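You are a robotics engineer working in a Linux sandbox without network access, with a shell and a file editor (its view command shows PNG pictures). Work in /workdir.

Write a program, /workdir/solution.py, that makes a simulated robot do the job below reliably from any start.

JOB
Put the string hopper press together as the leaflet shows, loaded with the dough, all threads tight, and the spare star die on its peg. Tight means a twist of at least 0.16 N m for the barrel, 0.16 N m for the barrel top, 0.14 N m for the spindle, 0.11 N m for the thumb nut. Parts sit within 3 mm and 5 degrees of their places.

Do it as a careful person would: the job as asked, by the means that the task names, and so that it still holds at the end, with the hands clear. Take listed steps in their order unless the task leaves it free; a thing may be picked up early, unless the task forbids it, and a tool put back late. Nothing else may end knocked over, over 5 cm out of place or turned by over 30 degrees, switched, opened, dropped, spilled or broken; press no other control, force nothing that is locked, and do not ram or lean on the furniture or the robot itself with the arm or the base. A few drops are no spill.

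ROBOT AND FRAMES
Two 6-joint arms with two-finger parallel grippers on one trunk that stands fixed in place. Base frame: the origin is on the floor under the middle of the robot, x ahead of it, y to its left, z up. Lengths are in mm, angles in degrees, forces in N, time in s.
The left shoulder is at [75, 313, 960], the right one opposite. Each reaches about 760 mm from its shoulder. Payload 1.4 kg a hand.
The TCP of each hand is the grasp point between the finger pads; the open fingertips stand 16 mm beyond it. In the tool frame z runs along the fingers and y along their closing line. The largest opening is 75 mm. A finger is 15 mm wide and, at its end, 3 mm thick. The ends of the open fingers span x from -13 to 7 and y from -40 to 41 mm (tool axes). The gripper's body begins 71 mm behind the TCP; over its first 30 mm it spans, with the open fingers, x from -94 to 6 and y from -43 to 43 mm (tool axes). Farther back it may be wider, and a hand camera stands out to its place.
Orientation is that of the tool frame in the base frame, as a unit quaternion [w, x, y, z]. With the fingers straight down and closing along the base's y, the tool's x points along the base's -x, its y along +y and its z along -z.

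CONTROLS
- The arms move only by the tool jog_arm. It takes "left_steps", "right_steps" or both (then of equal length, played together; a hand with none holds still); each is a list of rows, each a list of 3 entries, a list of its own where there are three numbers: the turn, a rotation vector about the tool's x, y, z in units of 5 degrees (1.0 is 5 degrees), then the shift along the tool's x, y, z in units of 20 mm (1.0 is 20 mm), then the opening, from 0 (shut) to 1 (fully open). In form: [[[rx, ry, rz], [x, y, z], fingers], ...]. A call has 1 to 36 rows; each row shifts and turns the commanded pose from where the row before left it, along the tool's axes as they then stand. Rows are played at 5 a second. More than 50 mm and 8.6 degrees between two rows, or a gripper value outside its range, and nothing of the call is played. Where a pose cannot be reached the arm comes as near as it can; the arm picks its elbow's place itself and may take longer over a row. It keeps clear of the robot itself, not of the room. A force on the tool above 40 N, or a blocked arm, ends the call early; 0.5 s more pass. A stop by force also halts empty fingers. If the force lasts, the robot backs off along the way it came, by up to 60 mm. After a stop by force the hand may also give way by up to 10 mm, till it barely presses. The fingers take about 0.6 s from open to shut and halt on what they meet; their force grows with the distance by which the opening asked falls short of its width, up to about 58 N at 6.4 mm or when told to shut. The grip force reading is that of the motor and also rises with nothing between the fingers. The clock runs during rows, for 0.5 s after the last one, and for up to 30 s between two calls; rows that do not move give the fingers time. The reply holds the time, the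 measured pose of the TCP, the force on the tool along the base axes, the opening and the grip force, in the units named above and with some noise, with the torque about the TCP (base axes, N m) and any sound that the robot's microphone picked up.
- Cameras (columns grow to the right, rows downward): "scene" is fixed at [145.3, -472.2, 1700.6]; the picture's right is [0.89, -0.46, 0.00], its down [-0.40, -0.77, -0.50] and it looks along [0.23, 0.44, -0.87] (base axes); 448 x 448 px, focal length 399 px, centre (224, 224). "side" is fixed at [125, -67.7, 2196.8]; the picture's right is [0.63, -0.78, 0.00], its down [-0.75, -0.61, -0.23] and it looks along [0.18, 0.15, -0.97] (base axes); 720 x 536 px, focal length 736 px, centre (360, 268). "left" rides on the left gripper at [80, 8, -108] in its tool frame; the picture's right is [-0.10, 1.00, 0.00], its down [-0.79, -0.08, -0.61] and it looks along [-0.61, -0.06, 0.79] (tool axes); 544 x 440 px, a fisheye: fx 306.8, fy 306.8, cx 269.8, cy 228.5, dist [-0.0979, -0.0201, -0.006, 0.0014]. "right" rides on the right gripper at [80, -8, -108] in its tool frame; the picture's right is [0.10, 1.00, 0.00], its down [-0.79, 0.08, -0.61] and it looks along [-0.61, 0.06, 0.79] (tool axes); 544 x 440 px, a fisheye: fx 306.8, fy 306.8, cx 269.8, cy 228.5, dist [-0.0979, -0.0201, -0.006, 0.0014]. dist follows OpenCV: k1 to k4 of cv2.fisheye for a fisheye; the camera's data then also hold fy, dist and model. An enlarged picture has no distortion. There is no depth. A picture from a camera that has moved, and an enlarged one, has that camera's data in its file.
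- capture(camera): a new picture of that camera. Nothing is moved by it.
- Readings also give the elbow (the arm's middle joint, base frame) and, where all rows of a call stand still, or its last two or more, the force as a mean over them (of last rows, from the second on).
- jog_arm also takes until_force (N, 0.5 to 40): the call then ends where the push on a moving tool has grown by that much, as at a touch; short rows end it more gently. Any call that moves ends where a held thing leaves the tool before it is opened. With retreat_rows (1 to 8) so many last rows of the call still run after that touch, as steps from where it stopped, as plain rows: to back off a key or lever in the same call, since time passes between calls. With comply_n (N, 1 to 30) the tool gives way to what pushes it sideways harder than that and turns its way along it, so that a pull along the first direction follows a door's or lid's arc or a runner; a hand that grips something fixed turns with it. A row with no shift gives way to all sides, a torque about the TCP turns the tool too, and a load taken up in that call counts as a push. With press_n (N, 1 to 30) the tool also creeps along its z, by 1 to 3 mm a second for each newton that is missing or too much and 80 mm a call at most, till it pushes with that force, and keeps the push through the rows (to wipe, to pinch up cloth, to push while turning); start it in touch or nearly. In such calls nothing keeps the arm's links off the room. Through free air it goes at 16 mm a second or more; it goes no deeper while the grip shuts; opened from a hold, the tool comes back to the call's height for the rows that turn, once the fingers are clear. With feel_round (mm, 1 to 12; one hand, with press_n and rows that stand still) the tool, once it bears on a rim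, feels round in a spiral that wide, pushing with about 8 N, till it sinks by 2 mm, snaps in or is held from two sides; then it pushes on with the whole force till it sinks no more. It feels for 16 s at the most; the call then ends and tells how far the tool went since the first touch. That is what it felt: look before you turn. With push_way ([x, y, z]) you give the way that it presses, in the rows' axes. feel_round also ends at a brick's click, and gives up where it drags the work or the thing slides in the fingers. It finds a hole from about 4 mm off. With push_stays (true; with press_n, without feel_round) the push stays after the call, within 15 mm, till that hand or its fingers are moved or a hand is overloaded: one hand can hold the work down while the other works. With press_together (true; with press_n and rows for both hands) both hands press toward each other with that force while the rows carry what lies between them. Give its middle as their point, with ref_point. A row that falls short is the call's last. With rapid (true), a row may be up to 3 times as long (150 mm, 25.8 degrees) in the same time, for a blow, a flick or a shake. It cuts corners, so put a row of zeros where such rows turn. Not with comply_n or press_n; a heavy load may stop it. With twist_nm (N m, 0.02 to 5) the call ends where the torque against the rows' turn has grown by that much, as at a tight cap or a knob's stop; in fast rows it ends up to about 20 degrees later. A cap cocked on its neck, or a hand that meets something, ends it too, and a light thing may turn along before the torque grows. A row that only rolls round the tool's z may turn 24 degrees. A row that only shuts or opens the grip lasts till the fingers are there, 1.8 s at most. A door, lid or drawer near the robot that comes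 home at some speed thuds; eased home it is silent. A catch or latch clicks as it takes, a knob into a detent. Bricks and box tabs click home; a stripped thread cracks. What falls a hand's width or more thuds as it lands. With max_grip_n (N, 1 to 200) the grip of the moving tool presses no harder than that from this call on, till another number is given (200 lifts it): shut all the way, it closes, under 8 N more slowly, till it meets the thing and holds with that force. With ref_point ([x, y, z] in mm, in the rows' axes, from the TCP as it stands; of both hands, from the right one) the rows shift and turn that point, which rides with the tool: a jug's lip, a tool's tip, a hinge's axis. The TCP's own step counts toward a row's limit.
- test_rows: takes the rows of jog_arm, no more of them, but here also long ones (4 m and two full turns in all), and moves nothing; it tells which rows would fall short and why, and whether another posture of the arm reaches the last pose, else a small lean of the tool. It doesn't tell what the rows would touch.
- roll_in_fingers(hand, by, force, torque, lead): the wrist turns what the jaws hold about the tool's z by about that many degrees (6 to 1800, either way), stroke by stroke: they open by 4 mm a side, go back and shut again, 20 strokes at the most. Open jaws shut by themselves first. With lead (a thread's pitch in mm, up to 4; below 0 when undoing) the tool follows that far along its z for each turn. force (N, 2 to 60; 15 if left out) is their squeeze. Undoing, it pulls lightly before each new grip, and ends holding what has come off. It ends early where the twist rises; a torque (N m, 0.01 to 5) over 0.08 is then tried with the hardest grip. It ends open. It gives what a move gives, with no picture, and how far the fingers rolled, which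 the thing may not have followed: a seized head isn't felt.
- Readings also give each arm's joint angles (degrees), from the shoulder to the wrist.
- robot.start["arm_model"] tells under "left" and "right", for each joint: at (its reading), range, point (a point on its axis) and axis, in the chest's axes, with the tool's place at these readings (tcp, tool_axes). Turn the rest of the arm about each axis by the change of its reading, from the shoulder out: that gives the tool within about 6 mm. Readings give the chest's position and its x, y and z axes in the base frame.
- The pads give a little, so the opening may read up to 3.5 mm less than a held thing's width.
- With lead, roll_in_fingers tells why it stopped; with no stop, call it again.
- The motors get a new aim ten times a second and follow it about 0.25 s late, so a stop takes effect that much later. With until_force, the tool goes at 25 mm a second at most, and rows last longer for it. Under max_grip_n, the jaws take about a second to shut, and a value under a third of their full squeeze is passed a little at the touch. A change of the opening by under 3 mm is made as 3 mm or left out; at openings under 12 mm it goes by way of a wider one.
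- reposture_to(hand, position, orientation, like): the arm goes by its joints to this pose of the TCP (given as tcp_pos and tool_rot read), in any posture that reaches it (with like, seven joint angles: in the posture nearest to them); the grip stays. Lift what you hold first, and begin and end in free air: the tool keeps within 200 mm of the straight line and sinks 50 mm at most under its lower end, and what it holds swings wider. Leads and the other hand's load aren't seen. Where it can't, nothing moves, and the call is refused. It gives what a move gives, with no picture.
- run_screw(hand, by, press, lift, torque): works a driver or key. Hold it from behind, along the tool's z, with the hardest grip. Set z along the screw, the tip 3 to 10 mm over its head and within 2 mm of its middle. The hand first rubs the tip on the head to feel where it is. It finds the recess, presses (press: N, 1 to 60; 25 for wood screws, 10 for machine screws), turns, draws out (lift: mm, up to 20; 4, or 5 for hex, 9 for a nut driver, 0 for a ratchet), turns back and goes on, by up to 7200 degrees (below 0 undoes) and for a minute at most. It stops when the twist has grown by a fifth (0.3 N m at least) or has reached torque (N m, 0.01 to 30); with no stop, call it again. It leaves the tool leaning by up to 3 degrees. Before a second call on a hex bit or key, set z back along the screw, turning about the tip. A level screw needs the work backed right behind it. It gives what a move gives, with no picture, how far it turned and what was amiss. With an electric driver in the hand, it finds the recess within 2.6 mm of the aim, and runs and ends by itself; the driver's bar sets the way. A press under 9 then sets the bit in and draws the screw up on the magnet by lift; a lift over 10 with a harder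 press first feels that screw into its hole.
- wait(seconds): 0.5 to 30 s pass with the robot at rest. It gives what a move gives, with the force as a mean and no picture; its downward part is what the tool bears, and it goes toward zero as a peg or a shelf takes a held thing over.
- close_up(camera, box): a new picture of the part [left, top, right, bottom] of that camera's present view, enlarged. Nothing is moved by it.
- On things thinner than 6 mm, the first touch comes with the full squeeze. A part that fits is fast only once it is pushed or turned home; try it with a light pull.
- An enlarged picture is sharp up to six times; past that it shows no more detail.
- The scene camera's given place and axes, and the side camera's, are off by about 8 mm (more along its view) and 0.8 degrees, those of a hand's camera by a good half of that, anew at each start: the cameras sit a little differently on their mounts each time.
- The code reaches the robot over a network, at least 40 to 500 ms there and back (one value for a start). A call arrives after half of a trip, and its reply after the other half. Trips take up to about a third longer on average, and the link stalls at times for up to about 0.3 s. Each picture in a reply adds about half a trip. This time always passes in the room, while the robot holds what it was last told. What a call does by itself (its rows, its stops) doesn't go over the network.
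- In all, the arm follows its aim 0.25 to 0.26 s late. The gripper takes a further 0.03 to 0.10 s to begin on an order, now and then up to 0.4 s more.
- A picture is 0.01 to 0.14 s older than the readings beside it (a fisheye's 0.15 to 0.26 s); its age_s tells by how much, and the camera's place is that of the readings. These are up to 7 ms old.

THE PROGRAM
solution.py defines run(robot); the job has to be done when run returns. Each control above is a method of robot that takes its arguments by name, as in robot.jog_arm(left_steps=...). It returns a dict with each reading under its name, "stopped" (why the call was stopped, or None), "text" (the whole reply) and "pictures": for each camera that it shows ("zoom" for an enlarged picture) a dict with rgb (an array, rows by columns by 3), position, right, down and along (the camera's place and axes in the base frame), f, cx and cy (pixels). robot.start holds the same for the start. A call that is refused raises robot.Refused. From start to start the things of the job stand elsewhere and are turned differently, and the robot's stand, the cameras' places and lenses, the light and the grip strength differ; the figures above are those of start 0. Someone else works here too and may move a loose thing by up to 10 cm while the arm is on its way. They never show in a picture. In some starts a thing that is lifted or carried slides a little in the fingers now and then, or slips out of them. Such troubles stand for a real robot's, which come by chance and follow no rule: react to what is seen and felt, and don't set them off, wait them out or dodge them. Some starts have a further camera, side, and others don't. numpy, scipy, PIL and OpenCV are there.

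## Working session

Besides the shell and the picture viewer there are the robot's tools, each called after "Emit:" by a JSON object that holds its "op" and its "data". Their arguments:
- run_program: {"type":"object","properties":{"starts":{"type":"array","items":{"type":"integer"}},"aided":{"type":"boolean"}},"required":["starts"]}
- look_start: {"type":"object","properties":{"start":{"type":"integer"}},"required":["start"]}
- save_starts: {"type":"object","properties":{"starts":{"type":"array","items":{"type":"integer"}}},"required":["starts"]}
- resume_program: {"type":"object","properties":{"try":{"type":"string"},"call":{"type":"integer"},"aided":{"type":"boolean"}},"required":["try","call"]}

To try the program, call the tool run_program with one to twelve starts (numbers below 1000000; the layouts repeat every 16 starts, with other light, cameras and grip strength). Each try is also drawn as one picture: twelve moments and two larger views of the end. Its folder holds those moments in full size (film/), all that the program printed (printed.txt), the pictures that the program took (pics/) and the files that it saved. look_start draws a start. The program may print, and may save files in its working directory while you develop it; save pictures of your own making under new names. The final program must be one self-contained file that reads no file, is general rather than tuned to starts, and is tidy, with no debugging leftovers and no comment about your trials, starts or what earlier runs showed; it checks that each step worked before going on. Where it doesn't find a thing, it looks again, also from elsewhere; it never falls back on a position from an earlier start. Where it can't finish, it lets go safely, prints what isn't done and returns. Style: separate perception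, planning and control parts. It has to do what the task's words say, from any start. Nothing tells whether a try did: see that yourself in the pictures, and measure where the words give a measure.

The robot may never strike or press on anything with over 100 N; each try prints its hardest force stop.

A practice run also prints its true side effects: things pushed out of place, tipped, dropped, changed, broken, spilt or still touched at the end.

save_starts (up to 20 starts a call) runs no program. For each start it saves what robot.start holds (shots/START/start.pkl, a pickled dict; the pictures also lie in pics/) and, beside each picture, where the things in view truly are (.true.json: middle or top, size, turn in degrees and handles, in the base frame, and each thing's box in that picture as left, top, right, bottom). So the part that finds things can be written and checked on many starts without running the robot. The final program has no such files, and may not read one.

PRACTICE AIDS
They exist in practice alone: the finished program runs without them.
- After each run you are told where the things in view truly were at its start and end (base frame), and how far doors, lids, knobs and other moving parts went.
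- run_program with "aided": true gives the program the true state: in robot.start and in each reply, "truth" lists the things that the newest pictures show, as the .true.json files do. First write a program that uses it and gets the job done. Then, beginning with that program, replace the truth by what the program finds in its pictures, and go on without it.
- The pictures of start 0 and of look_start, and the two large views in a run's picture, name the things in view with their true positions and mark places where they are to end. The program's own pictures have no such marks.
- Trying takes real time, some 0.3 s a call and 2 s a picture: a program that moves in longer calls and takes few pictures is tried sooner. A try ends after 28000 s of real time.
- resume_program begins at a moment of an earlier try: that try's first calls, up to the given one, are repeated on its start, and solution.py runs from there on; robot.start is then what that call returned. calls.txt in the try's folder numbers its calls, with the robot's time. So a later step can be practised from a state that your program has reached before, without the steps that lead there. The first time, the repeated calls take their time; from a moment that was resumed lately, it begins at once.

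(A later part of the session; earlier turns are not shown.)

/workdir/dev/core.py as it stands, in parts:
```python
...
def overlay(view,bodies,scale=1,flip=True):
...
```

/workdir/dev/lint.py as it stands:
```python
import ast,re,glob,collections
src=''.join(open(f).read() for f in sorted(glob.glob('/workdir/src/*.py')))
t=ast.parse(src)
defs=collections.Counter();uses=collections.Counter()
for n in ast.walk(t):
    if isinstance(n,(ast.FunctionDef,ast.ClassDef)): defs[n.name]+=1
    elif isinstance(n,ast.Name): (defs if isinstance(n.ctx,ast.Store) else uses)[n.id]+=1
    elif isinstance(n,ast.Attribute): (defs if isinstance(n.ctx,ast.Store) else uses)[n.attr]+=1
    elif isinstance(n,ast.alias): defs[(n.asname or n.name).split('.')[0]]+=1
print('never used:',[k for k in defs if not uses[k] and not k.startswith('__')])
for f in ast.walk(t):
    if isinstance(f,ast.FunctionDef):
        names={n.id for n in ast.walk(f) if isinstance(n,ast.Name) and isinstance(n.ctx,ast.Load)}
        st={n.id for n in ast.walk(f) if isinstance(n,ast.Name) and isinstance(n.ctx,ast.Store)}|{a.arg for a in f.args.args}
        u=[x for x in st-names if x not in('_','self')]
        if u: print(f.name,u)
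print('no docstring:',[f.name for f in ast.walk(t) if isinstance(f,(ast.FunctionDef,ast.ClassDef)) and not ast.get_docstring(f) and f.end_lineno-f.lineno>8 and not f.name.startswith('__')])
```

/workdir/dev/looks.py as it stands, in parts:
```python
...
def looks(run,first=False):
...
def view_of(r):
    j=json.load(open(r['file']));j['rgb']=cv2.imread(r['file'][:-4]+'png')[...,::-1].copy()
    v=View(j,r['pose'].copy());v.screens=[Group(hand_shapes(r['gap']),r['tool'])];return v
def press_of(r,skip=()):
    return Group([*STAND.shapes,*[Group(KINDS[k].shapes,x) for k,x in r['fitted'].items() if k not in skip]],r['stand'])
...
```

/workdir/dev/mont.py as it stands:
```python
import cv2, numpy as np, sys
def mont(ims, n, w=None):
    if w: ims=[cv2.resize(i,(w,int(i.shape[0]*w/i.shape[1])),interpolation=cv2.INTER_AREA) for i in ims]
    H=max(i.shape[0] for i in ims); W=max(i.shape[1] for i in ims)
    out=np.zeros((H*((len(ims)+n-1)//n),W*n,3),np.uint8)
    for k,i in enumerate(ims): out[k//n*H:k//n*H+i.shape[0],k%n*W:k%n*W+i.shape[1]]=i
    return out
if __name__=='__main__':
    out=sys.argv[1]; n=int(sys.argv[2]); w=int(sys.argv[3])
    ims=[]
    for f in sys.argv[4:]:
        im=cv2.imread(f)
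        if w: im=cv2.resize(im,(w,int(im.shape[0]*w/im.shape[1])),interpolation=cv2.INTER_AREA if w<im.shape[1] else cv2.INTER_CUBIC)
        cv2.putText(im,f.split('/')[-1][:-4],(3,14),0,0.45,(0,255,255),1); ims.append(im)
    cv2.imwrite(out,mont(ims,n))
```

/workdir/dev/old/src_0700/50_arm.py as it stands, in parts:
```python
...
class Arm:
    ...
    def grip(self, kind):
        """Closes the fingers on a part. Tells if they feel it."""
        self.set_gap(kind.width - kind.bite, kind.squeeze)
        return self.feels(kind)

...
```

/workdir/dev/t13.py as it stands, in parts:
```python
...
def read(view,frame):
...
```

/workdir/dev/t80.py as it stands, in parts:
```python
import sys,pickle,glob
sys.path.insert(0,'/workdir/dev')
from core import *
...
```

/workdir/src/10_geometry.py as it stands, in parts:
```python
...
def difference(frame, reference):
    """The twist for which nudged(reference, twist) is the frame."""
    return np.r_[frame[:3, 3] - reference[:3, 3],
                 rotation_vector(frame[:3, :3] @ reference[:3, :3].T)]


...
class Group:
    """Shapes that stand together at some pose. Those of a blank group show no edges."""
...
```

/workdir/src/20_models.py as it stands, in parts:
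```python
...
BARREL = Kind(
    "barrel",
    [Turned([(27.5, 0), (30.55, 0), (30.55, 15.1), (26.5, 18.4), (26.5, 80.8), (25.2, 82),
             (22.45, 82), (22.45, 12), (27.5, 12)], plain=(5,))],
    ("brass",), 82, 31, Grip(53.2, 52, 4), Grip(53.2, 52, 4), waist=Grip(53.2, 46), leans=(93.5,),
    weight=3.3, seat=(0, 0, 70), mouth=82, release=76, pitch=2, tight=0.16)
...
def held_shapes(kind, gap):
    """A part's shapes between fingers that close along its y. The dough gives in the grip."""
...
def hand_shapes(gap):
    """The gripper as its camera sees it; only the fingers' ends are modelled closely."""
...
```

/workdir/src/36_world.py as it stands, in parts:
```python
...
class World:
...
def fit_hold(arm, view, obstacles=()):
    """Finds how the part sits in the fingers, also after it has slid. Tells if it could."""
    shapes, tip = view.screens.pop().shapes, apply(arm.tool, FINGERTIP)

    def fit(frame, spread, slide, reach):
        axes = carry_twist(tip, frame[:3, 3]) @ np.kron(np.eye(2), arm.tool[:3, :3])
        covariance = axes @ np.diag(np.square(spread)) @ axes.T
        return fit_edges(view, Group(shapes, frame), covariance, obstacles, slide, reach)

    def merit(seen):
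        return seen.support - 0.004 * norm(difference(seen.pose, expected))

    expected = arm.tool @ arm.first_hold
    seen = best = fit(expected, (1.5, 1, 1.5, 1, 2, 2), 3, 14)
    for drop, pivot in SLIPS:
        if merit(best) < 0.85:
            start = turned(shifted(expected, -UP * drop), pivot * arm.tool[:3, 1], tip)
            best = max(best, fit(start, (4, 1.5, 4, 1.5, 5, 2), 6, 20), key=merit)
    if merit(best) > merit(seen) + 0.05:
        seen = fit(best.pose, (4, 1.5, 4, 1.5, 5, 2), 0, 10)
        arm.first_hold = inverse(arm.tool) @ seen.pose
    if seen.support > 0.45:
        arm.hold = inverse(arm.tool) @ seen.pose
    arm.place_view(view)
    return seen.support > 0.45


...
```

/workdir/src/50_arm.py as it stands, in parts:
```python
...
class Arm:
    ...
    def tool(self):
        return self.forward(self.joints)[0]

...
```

```bash
cd /workdir; sed -n '/^\[137\]/,/^\[160\]/p' runs/101_start211/dev.log | grep -v search_stand | cut -c1-190 | head -50; grep -n "^SLIPS" -B2 -A3 src/*.py; ls runs/101_start211/v01[3-9]*.jpg | head -12 | xargs python3 dev/mont.py /tmp/m.jpg 4 390
```

```text
[137] fit fit_in_depth sup 0.90 d [ 0.01 -0.49  0.57 -0.33 -0.24 -0.  ] sd [0.09 0.07 0.1  0.09 0.14 0.01]
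[138] r set_gap<close t222 tip [ 614.6 -132.3  773. ] lag [ 0.04  0.    0.02  0.04  0.11 -0.1 ] mv [-0.01 -0.02  0.01 -0.02 -0.17  0.11] b [ 0.   0.2 -0.4  0.1  0.  -0. ] gap 51.8 38.3 f [-2
[139] r follow<slide t225 tip [ 621.6 -130.   803.4] lag [ 0.05 -0.35  1.03 -0.05  0.15 -0.03] mv [-0.08 -2.04 -2.71  3.43 -0.17 -0.  ] b [ 0.   0.2 -0.4  0.1  0.  -0. ] gap 51.5 37.0 f [-1.
[139] WATCH take barrel  off [ 103. -164.] z 4 yaw -45 tilt 0 stand [479.   6.] -43 
[139] CHECKPOINT cp0139_take_barrel 139 real 315s
[140] r relax<travel t226 tip [ 621.9 -129.9  803.4] lag [-0.   -0.06  0.1  -0.02  0.   -0.  ] mv [ 0.    0.06 -0.1   0.02  0.    0.  ] b [ 0.   0.2 -0.   0.   0.   0. ] gap 51.5 36.7 f [-3.
[141] r follow<travel t230 tip [501.8  35.5 881.7] lag [ 0.24  1.32  2.23 -0.58  0.75 -0.38] mv [ 16.13  -9.58  -2.01  15.98 -18.91 -28.8 ] b [ 0.   0.1 -0.   0.   0.   0. ] gap 51.5 36.8 f 
[142] fit fit_hold sup 0.36 d [-0.27  0.91  0.69 -0.16 -0.42  0.29] sd [0.27 0.7  0.53 0.74 0.37 1.43]
[142] fit fit_hold sup 0.38 d [-1.4  -2.37 -2.08 -0.69 -0.65  0.24] sd [0.35 0.49 0.31 0.62 0.45 1.78]
[142] fit fit_hold sup 0.40 d [-1.34  0.51 -2.65 -0.37  0.33 -0.04] sd [0.3  0.45 0.53 0.59 0.35 1.78]
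[142] fit fit_hold sup 0.42 d [-0.44 -0.35 -1.85 -0.62 -0.59  0.21] sd [0.28 0.56 0.73 1.11 0.57 1.78]
[142] fit fit_hold sup 0.41 d [-2.31 -1.66 -6.42  0.24 -0.38 -0.  ] sd [0.24 0.45 0.54 0.44 0.46 1.83]
[142] fit fit_hold sup 0.45 d [-2.56 -2.59 -5.28 -1.15  0.19  0.05] sd [0.24 0.42 0.55 0.44 0.41 1.83]
[142] fit fit_hold sup 0.42 d [-2.03 -0.59 -1.93  0.25 -0.21 -0.  ] sd [0.31 0.68 0.91 0.84 0.59 1.83]
[142] fit fit_hold sup 0.52 d [ 0.63 -2.36  0.31 -4.92  1.69  0.05] sd [0.3  0.72 0.3  1.22 0.51 1.64]
[142] fit fit_hold sup 0.51 d [ 1.06 -1.5   7.22 -5.09  1.68  0.08] sd [0.3  0.71 0.31 1.21 0.51 1.63]
[142] fit fit_hold sup 0.38 d [-1.06 -0.22 -4.58 -0.29 -0.01  0.06] sd [0.47 0.65 0.54 1.   0.64 1.7 ]
[142] fit fit_hold sup 0.44 d [-4.75 -7.4  -7.92 -3.97  1.28  0.14] sd [0.26 0.46 0.58 0.45 0.53 1.83]
[142] fit fit_hold sup 0.34 d [ 2.92  4.07  3.21  1.94 -0.01  0.28] sd [0.42 0.75 0.64 0.59 0.76 1.81]
[142] fit fit_hold sup 0.39 d [-2.21 -2.18 -2.55 -1.2  -0.39 -0.06] sd [0.35 0.66 0.86 0.67 0.69 1.83]
[142] fit fit_hold sup 0.50 d [-3.1   2.08  0.48  1.17  1.87 -1.27] sd [0.42 0.73 0.3  0.89 0.61 1.58]
[142] fit fit_hold sup 0.54 d [ 4.16  4.24  5.5   0.69 -1.28  0.55] sd [0.36 0.86 0.31 1.15 0.59 1.6 ]
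[142] fit fit_hold sup 0.47 d [-3.22  1.19 -6.03  2.59  1.04 -1.14] sd [0.45 0.71 0.35 0.98 0.65 1.6 ]
[142] fit fit_hold sup 0.53 d [ 0.45  0.77 -0.04  0.9  -0.46  0.04] sd [0.36 0.77 0.29 1.18 0.54 1.62]
[142] fit fix_hand sup 0.77 d [-2.48 -1.42 -0.07  0.07  0.22 -0.02] sd [0.1  0.19 0.25 0.1  0.11 0.1 ]
[142] fit fix_hand sup 0.77 d [-2.4  -1.79  0.41  0.1   0.08 -0.13] sd [0.1  0.2  0.25 0.11 0.12 0.11]
[142] fit fix_hand sup 0.77 d [-2.4  -1.79  0.41  0.1   0.08 -0.13] sd [0.1  0.2  0.25 0.11 0.12 0.11]
[142] fit fix_hand sup 0.35 d [-2.26 -1.91 -0.18 -0.25 -0.07 -1.2 ] sd [0.28 0.41 0.56 0.2  0.24 0.28]
[142] fit fix_hand sup 0.37 d [-2.62 -1.28 -0.64 -0.02  0.22 -2.34] sd [0.28 0.53 0.57 0.28 0.21 0.49]
[142] fit fix_hand sup 0.33 d [ 3.75  3.8   0.59 -0.03  0.03 -0.73] sd [0.27 0.53 0.68 0.22 0.25 0.3 ]
[142] fit fix_hand sup 0.38 d [-2.45 -1.65  0.16  0.08  0.05 -3.8 ] sd [0.26 0.52 0.54 0.22 0.2  0.39]
[142] WATCH bring barrel  off [ 2. -7.] z 82 yaw 5 tilt 1 stand [479.   6.] -43 67.17308090147888
[143] r follow<slide t235 tip [505.7  35.5 883.9] lag [ 0.03  0.92  1.81  1.89  0.72 -0.14] mv [ -3.75  -9.66  26.51 -33.22 -10.72   3.89] b [ 0.   0.1  0.2 -0.   0.  -0. ] gap 51.5 37.3 f [
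[144] r settle<line_up t236 tip [504.6  36.3 883.6] lag [ 0.29  2.09  1.42  2.13  1.5  -0.66] mv [ 0.16 -0.01 -0.01  0.17 -0.   -0.21] b [ 0.1  0.5  0.5  0.5  0.3 -0.1] gap 51.5 37.3 f [ 1.7
[145] r settle<line_up t237 tip [505.1  36.2 883.4] lag [ 0.    2.34  1.47  2.54  1.54 -0.82] mv [-0.   -0.02  0.14 -0.26  0.11  0.02] b [ 0.1  0.5  0.5  0.5  0.3 -0.2] gap 51.5 37.4 f [ 0.6
[146] r settle<line_up t238 tip [505.3  35.9 883.3] lag [ 0.06  2.52  1.67  2.68  1.8  -0.96] mv [-0.06  0.04 -0.03 -0.01 -0.1  -0.01] b [ 0.1  0.5  0.5  1.2  0.3 -0.2] gap 51.5 37.3 f [-1.1
[147] r settle<line_up t239 tip [504.7  36.4 883.2] lag [ 0.33  2.76  1.81  2.82  2.04 -0.99] mv [ 0.05 -0.01  0.03  0.02 -0.09 -0.12] b [ 0.1  0.5  0.5  1.2  0.3 -0.2] gap 51.5 37.4 f [ 0.3
[148] r settle<line_up t240 tip [505.1  35.9 883. ] lag [ 0.06  3.02  1.76  3.36  2.23 -1.08] mv [-0.06 -0.04  0.24 -0.37 -0.04 -0.06] b [ 0.1  0.5  0.5  1.2  0.3 -0.2] gap 51.5 37.2 f [ 0.6
[149] r settle<line_up t241 tip [504.7  36.3 883. ] lag [ 0.39  3.29  1.72  3.84  2.6  -1.  ] mv [ 0.   -0.04  0.22 -0.33 -0.2  -0.23] b [ 0.1  0.5  0.8  1.2  0.3 -0.2] gap 51.5 37.4 f [ 0.2
[150] r relax<settle t242 tip [505.4  37.4 884.3] lag [ 0.06 -0.03  0.07  0.41  0.41 -0.13] mv [-0.05  0.04 -0.05 -0.38 -0.39  0.12] b [ 0.1  0.5  1.1  1.2  1.  -0.4] gap 51.5 37.4 f [ 2.7  
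[151] r settle<line_up t243 tip [503.4  32.  883.1] lag [ 0.24  0.56 -0.66  0.89  0.13  0.11] mv [ 0.13  0.21 -2.51  5.4   1.52 -0.53] b [ 0.1  0.4  1.   1.   1.  -0.3] gap 51.5 37.1 f [-4.2
[152] r settle<line_up t244 tip [503.7  31.2 883.2] lag [ 0.1   0.05 -0.06  1.27 -0.36 -0.03] mv [-0.1  -0.05  0.07 -0.   -0.04  0.03] b [ 0.1  0.4  0.9  1.2  1.  -0.2] gap 51.5 37.3 f [ 1.3
[153] r settle<line_up t246 tip [503.2  31.6 883.4] lag [ 0.03  0.11 -0.14  1.36 -0.82  0.01] mv [ 0.08 -0.06  0.07 -0.04  0.04 -0.04] b [ 0.1  0.4  0.9  1.2  1.  -0.2] gap 51.5 37.5 f [ 3.4
[154] r settle<line_up t247 tip [503.2  31.5 883.3] lag [ 0.04  0.12 -0.14  1.45 -0.78  0.01] mv [-0.01 -0.01  0.01  0.01 -0.   -0.  ] b [ 0.1  0.4  0.9  1.2  1.  -0.2] gap 51.5 37.8 f [ 3.1
[155] r settle<line_up t248 tip [503.5  30.9 883.3] lag [ 0.13  0.1  -0.14  1.6  -0.84 -0.02] mv [-0.1   0.02 -0.   -0.   -0.1   0.03] b [ 0.1  0.4  0.9  1.2  1.  -0.2] gap 51.5 37.3 f [ 1.4
[156] r settle<line_up t249 tip [503.1  31.5 883.2] lag [ 0.06  0.08 -0.07  1.59 -1.21  0.26] mv [ 0.07  0.02 -0.06  0.12 -0.04 -0.29] b [ 0.1  0.4  0.9  1.2  1.  -0.2] gap 51.5 36.9 f [ 1. 
[157] r settle<line_up t250 tip [502.7  31.7 883. ] lag [ 0.02  0.11 -0.18  1.96 -1.27  0.11] mv [ 0.05 -0.03  0.1  -0.09  0.01  0.01] b [ 0.1  0.4  0.9  1.2  1.  -0.1] gap 51.5 36.9 f [ 4.4
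[158] r settle<line_up t251 tip [502.8  31.3 883. ] lag [ 0.07  0.1  -0.15  1.92 -1.2   0.22] mv [-0.06  0.01 -0.03  0.07 -0.09 -0.12] b [ 0.1  0.4  0.9  1.2  1.  -0.1] gap 51.5 37.3 f [ 2.3
[159] r relax<settle t252 tip [503.4  31.  883.3] lag [ 0.04  0.12 -0.23  0.4  -0.11 -0.1 ] mv [-0.04 -0.11  0.24 -0.37  0.11  0.1 ] b [ 0.1  0.4  0.9  1.1  0.9 -0.1] gap 51.5 37.1 f [ 6.6  
[160] fit fit_hold sup 0.37 d [-2.62 -1.13 -0.89 -0.41  2.24 -0.95] sd [0.32 1.   0.46 1.42 0.39 1.2 ]
src/36_world.py-2-
src/36_world.py-3-# How a part may slip in the fingers: by how much it drops, and by how much it pivots.
src/36_world.py:4:SLIPS = [(drop, pivot) for pivot in (0, -9, 9, -18, 18) for drop in (0, 7, -7)]
src/36_world.py-5-
src/36_world.py-6-
src/36_world.py-7-class World:
```

View /tmp/m.jpg

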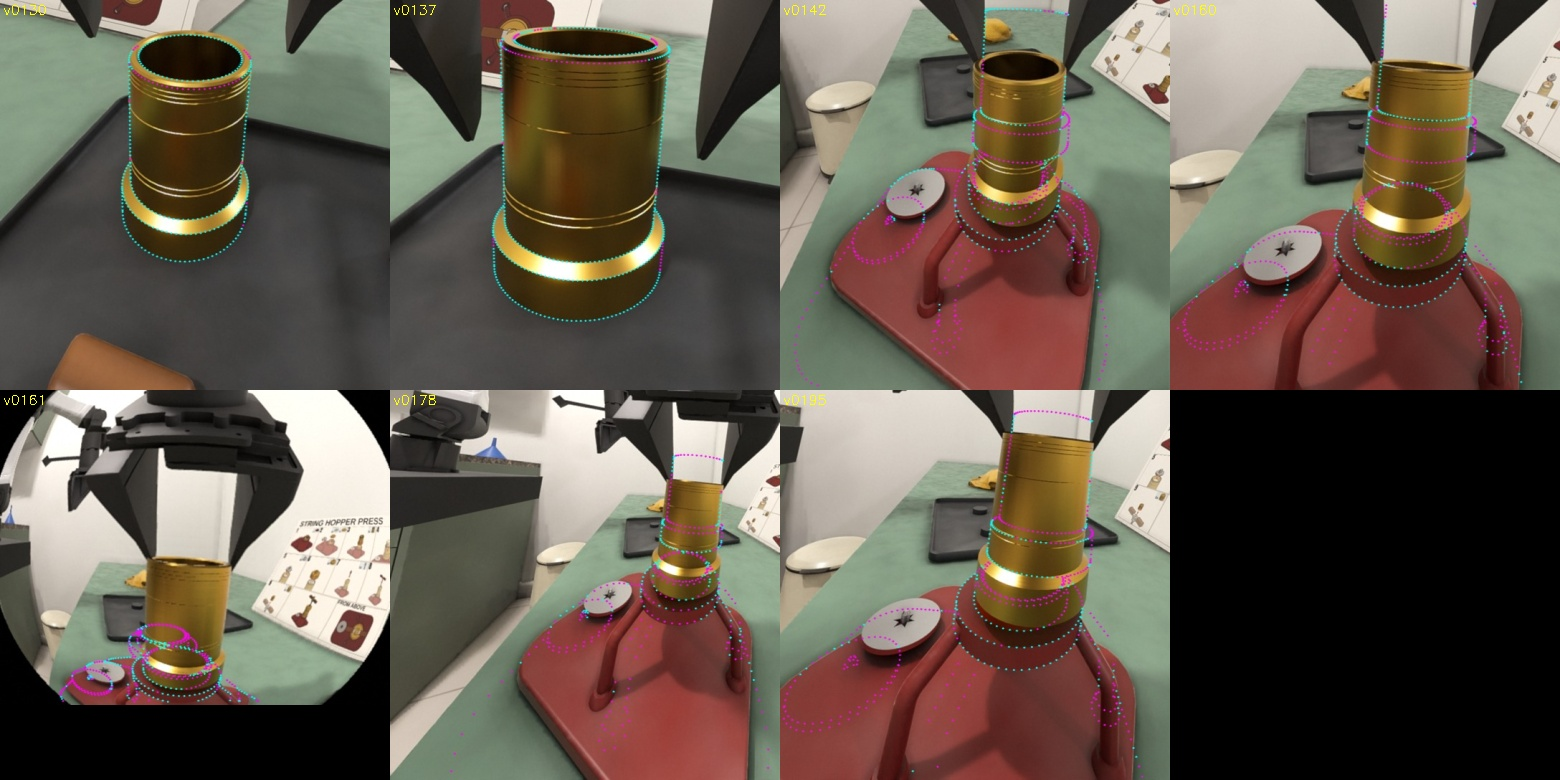

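```bash
cd /workdir; python3 - <<'E'
import sys
sys.path.insert(0,'/workdir/dev'); from ed import *
sub('src/36_world.py','''SLIPS = [(drop, pivot) for pivot in (0, -9, 9, -18, 18) for drop in (0, 7, -7)]
''','''SLIPS = [*((drop, pivot) for pivot in (0, -9, 9, -18, 18) for drop in (0, 7, -7)),
         *((drop, 0) for drop in (14, 21, 28))]
''')
sub('src/36_world.py','''        if merit(best) < 0.85:
''','''        if merit(best) < 0.85 and drop < max(arm.held.height - arm.grip.height, 8):
''')
E
sed -n 106,128p src/20_models.py; grep -n "class Grip" -A26 src/20_models.py; grep -ln "looks.pkl" dev/*.py | head -3; cat dev/core.py | head -40; ls runs/101_start211/pics | grep -E "^14[0-9]"
```

```text
BARREL = Kind(
    "barrel",
    [Turned([(27.5, 0), (30.55, 0), (30.55, 15.1), (26.5, 18.4), (26.5, 80.8), (25.2, 82),
             (22.45, 82), (22.45, 12), (27.5, 12)], plain=(5,))],
    ("brass",), 82, 31, Grip(53.2, 52, 4), Grip(53.2, 52, 4), waist=Grip(53.2, 46), leans=(93.5,),
    weight=3.3, seat=(0, 0, 70), mouth=82, release=76, pitch=2, tight=0.16)
DOUGH = Kind(
    "dough",
    [Turned([(0, 0), (18.7, 0), (20.7, 2), (20.7, 51), (18.7, 54), (0, 54)], plain=(1, 3))],
    ("pale",), 54, 20.7, Grip(41.4, 41, 3.5, squeeze=1.8, bite=41.4, dented=33),
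    waist=Grip(41.4, 27, squeeze=1.8, bite=41.4, dented=33), leans=(90,),
    weight=0.8, pierced=False, seat=(0, 0, 82), mouth=152, release=125)
PISTON = Kind(
    "piston",
    [Turned([(0, 0), (20.1, 0), (21.5, 1.4), (21.5, 8), (8, 8), (8, 24), (0, 24)], plain=(1,))],
    ("steel",), 24, 21.5, Grip(16, 13, 2.5, 30, floor=8), waist=Grip(43, 4.7), leans=(130,),
    weight=0.5, pierced=False, seat=(0, 0, 136), mouth=152, release=138)
TOP = Kind(
    "barrel top",
    [Turned([(27, 0), (30, 0), (30, 20), (26, 24), (11, 24), (11, 36), (6.5, 36), (5.3, 34.8),
             (5.3, 10), (27, 10)], plain=(7, 8, 9))],
    ("brass",), 36, 30, Grip(22, 27, 1.5, 45, floor=24.5), Grip(60, 7, 2.5),
    waist=Grip(60, 10), leans=(90, 141, 180),
16:class Grip:
17-    """How the fingers hold a part."""
18-
19-    width: float                # the part's width there,
20-    height: float               # the height of the fingertips on it,
21-    leeway: float = 2.0         # and how far that may be off
22-    squeeze: float = 40.0
23-    bite: float = 9.0           # how much less than the width the fingers are asked for
24-    floor: float = 0.0          # the height of what lies under the fingertips
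25-    dented: float = 0.0         # the width under which a soft part keeps a dent
26-    along: float = 0.0          # how far along the part's x it is gripped
27-    roll: float = 0.0           # how far the hand leans sideways, to reach farther
28-
29-    @property
30-    def opening(self):
31-        return min(self.width + 22, FULL_GAP)
32-
33-    def height_at(self, tilt):
34-        """The fingertips' height with the hand tilted, so that their low corners stay clear."""
35-        return max(self.height, self.floor + 1 + 6 * np.sin(np.radians(tilt)))
36-
37-
38-@dataclass(eq=False)
39-class Kind:
40-    """What is known of a part beforehand."""
41-
42-    name: str
dev/hooks.py
dev/looks.py
dev/t15.py
import glob,os,sys,pickle,json,time
_d=os.path.dirname(os.path.abspath(__file__))
for _f in sorted(glob.glob(_d+'/../src/*.py')): exec(compile(open(_f).read(),_f,'exec'))
np.set_printoptions(precision=2,suppress=True,linewidth=170)
from mont import mont
def overlay(view,bodies,scale=1,flip=True):
    im=cv2.resize(view.rgb[...,::-1],None,fx=scale,fy=scale,interpolation=cv2.INTER_CUBIC)
    for b in bodies:
        o=Outline(view,b,[x for x in [*view.screens,*bodies] if x is not b])
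        if len(o)<1: continue
        _,px,n=o.place();way,w=o.offsets(3)
        for p,a,b in zip(px,way,w):
            cv2.circle(im,tuple(np.round(((p+0.5)*scale-0.5)*16).astype(int)),int(16*0.9),(255,255,0) if b>0 and abs(a)<1.5 else (255,0,255),-1,cv2.LINE_AA,4)
    return im[::-1,::-1].copy() if flip else im
def tool_of(r,h):
    q=r[h+'_tool_rot'];return pose(r[h+'_tcp_pos'],Rotation.from_quat([*q[1:],q[0]]).as_matrix())
TRUE={'stand':'press stand','dough':'dough roll'}
142_zoom.json
142_zoom.png
146_zoom.json
146_zoom.png
149_zoom.json
149_zoom.png
```

```bash
cd /workdir; cat dev/looks.py | head -50
```

```text
from core import *
from scipy.spatial import cKDTree
KINDS={k.name:k for k in (STAND,*PARTS)}
def looks(run,first=False):
    run=sorted(glob.glob('/workdir/runs/%s*'%run))[0];f=open(run+'/looks.pkl','rb');R={}
    while True:
        try: r=pickle.load(f)
        except EOFError: break
        if not(first and r['n'] in R): R[r['n']]=r
    J=[(p,json.load(open(p))) for p in sorted(glob.glob(run+'/pics/*.json')) if 'true' not in p]
    for r in R.values():
        for p,j in J:
            if np.allclose(j['position'],r['position'],atol=.01) and abs(j['f']-r['f'])<.01 and abs(j['cx']-.5-r['centre'][0])<.01: r['file']=p
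    return R
def view_of(r):
    j=json.load(open(r['file']));j['rgb']=cv2.imread(r['file'][:-4]+'png')[...,::-1].copy()
    v=View(j,r['pose'].copy());v.screens=[Group(hand_shapes(r['gap']),r['tool'])];return v
def press_of(r,skip=()):
    return Group([*STAND.shapes,*[Group(KINDS[k].shapes,x) for k,x in r['fitted'].items() if k not in skip]],r['stand'])
def shapefit(make,params,free,items,reaches=(6,4,3,2,2,2),sig=1.5):
    """items: [view, pose, spread(6), obstacles]; make(params,i)->shapes"""
    p0=dict(params);n=len(free);priors=[it[1].copy() for it in items]
    for reach in reaches:
        N=n+6*len(items);H=np.zeros((N,N));g=np.zeros(N);sup=[]
        for i,k in enumerate(free):H[i,i]+=sig**-2;g[i]+=(p0[k]-params[k])/sig**2
        for vi,(v,P,spread,obst) in enumerate(items):
            body=Group(make(params,vi),P);o=Outline(v,body,[*v.screens,*obst]);sup.append(o.support(1.2))
            pts,px,nr=o.place();way,w=o.offsets(reach)
            grad=np.stack([((v.project(pts+0.05*a)-px)*nr).sum(1) for a in np.eye(3)],1)/0.05
            J=np.zeros((len(pts),N));s=slice(n+6*vi,n+6*vi+6);J[:,s]=np.c_[grad,np.radians(np.cross(pts-body.position,grad))]
            step=max(5/v.scale(body.position),0.5)
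            for i,k in enumerate(free):
                Q=dict(params);Q[k]+=1e-4;B=Group(make(Q,vi),P).edges(v.eye,step)[0];d,j=cKDTree(B).query(pts)
                J[:,i]=((B[j]-pts)/1e-4*(d<1e-2)[:,None]*grad).sum(1)
            wt=w/(1+(3*way/reach)**2)**2/1.2**2
            H+=J.T@(J*wt[:,None]);g+=J.T@(way*wt)
            W=np.diag(1/np.square(np.array(spread,float)));H[s,s]+=W;g[s]+=W@difference(priors[vi],P)
        d=np.linalg.solve(H,g);C=np.linalg.inv(H)
        for i,k in enumerate(free):params[k]+=d[i]
        for vi,it in enumerate(items):it[1]=nudged(it[1],d[n+6*vi:n+6*vi+6])
    print(' '.join(f'{k}={params[k]:.2f}({C[i,i]**.5:.2f})' for i,k in enumerate(free)),'\n  support',np.array(sup))
    ims=[overlay(v,[Group(make(params,i),P),*obst]) for i,(v,P,_,obst) in enumerate(items)]
    cv2.imwrite('/tmp/m.jpg',np.hstack([cv2.resize(im,(544,544)) if im.shape[0]!=544 else im for im in ims[:3]]))
```

```bash
cd /workdir; cat > dev/t81.py <<'E'
from looks import *
import core
R=looks('101_start211',first=True)
class A:
    def place_view(s,v): v.screens=[Group(hand_shapes(s.gap),s.tool),Group(held_shapes(s.held,round(s.gap,1)),s.tool@s.hold)]
r=R[142];a=A();a.tool,a.gap,a.held,a.grip=r['tool'],r['gap'],BARREL,BARREL.grip;a.hold=a.first_hold=r['hold']
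v=view_of(r);a.place_view(v)
_f=core.fit_edges
def f(*x,**k):
    s=_f(*x,**k);print('%.2f'%s.support,difference(s.pose,r['tool']@r['hold']).round(),end=' | ');return s
core.fit_edges=f
print(core.fit_hold(a,v,[press_of(r)]),a.hold[:3,3],r['hold'][:3,3])
cv2.imwrite('/tmp/m.jpg',overlay(v,[v.screens.pop()]))
E
python3 dev/t81.py | tr '|' '\n' | tail -7
```

```text
 0.54 [ -3. -12.   1. -16.   6.   0.] 
 0.47 [ -8. -11.   3. -14.   8.  -1.] 
 0.46 [ -1.  -2. -20.   0.  -1.   0.] 
 0.53 [ -0.   2. -24.   2.  -1.  -0.] 
 0.67 [ -0.  -7. -32.  -2.  -1.   0.] 
 0.65 [ -1.  -7. -32.  -2.  -1.   0.] 
 True [53.34 -2.1  78.19] [29.21  0.   56.62]
```

```bash
cd /workdir; python3 dev/lint.py; awk 'length>100' src/*.py; cat src/*.py > solution.py; python3 -c "import ast;ast.parse(open('solution.py').read())"; grep -n "truth\|open(\|pickle" solution.py; cp solution.py dev/old/solution_104.py; cp -r src dev/old/src_0700
```

```text
never used: ['run', '_']
edges ['eye']
hides ['eye']
no docstring: ['stand_shapes']
```

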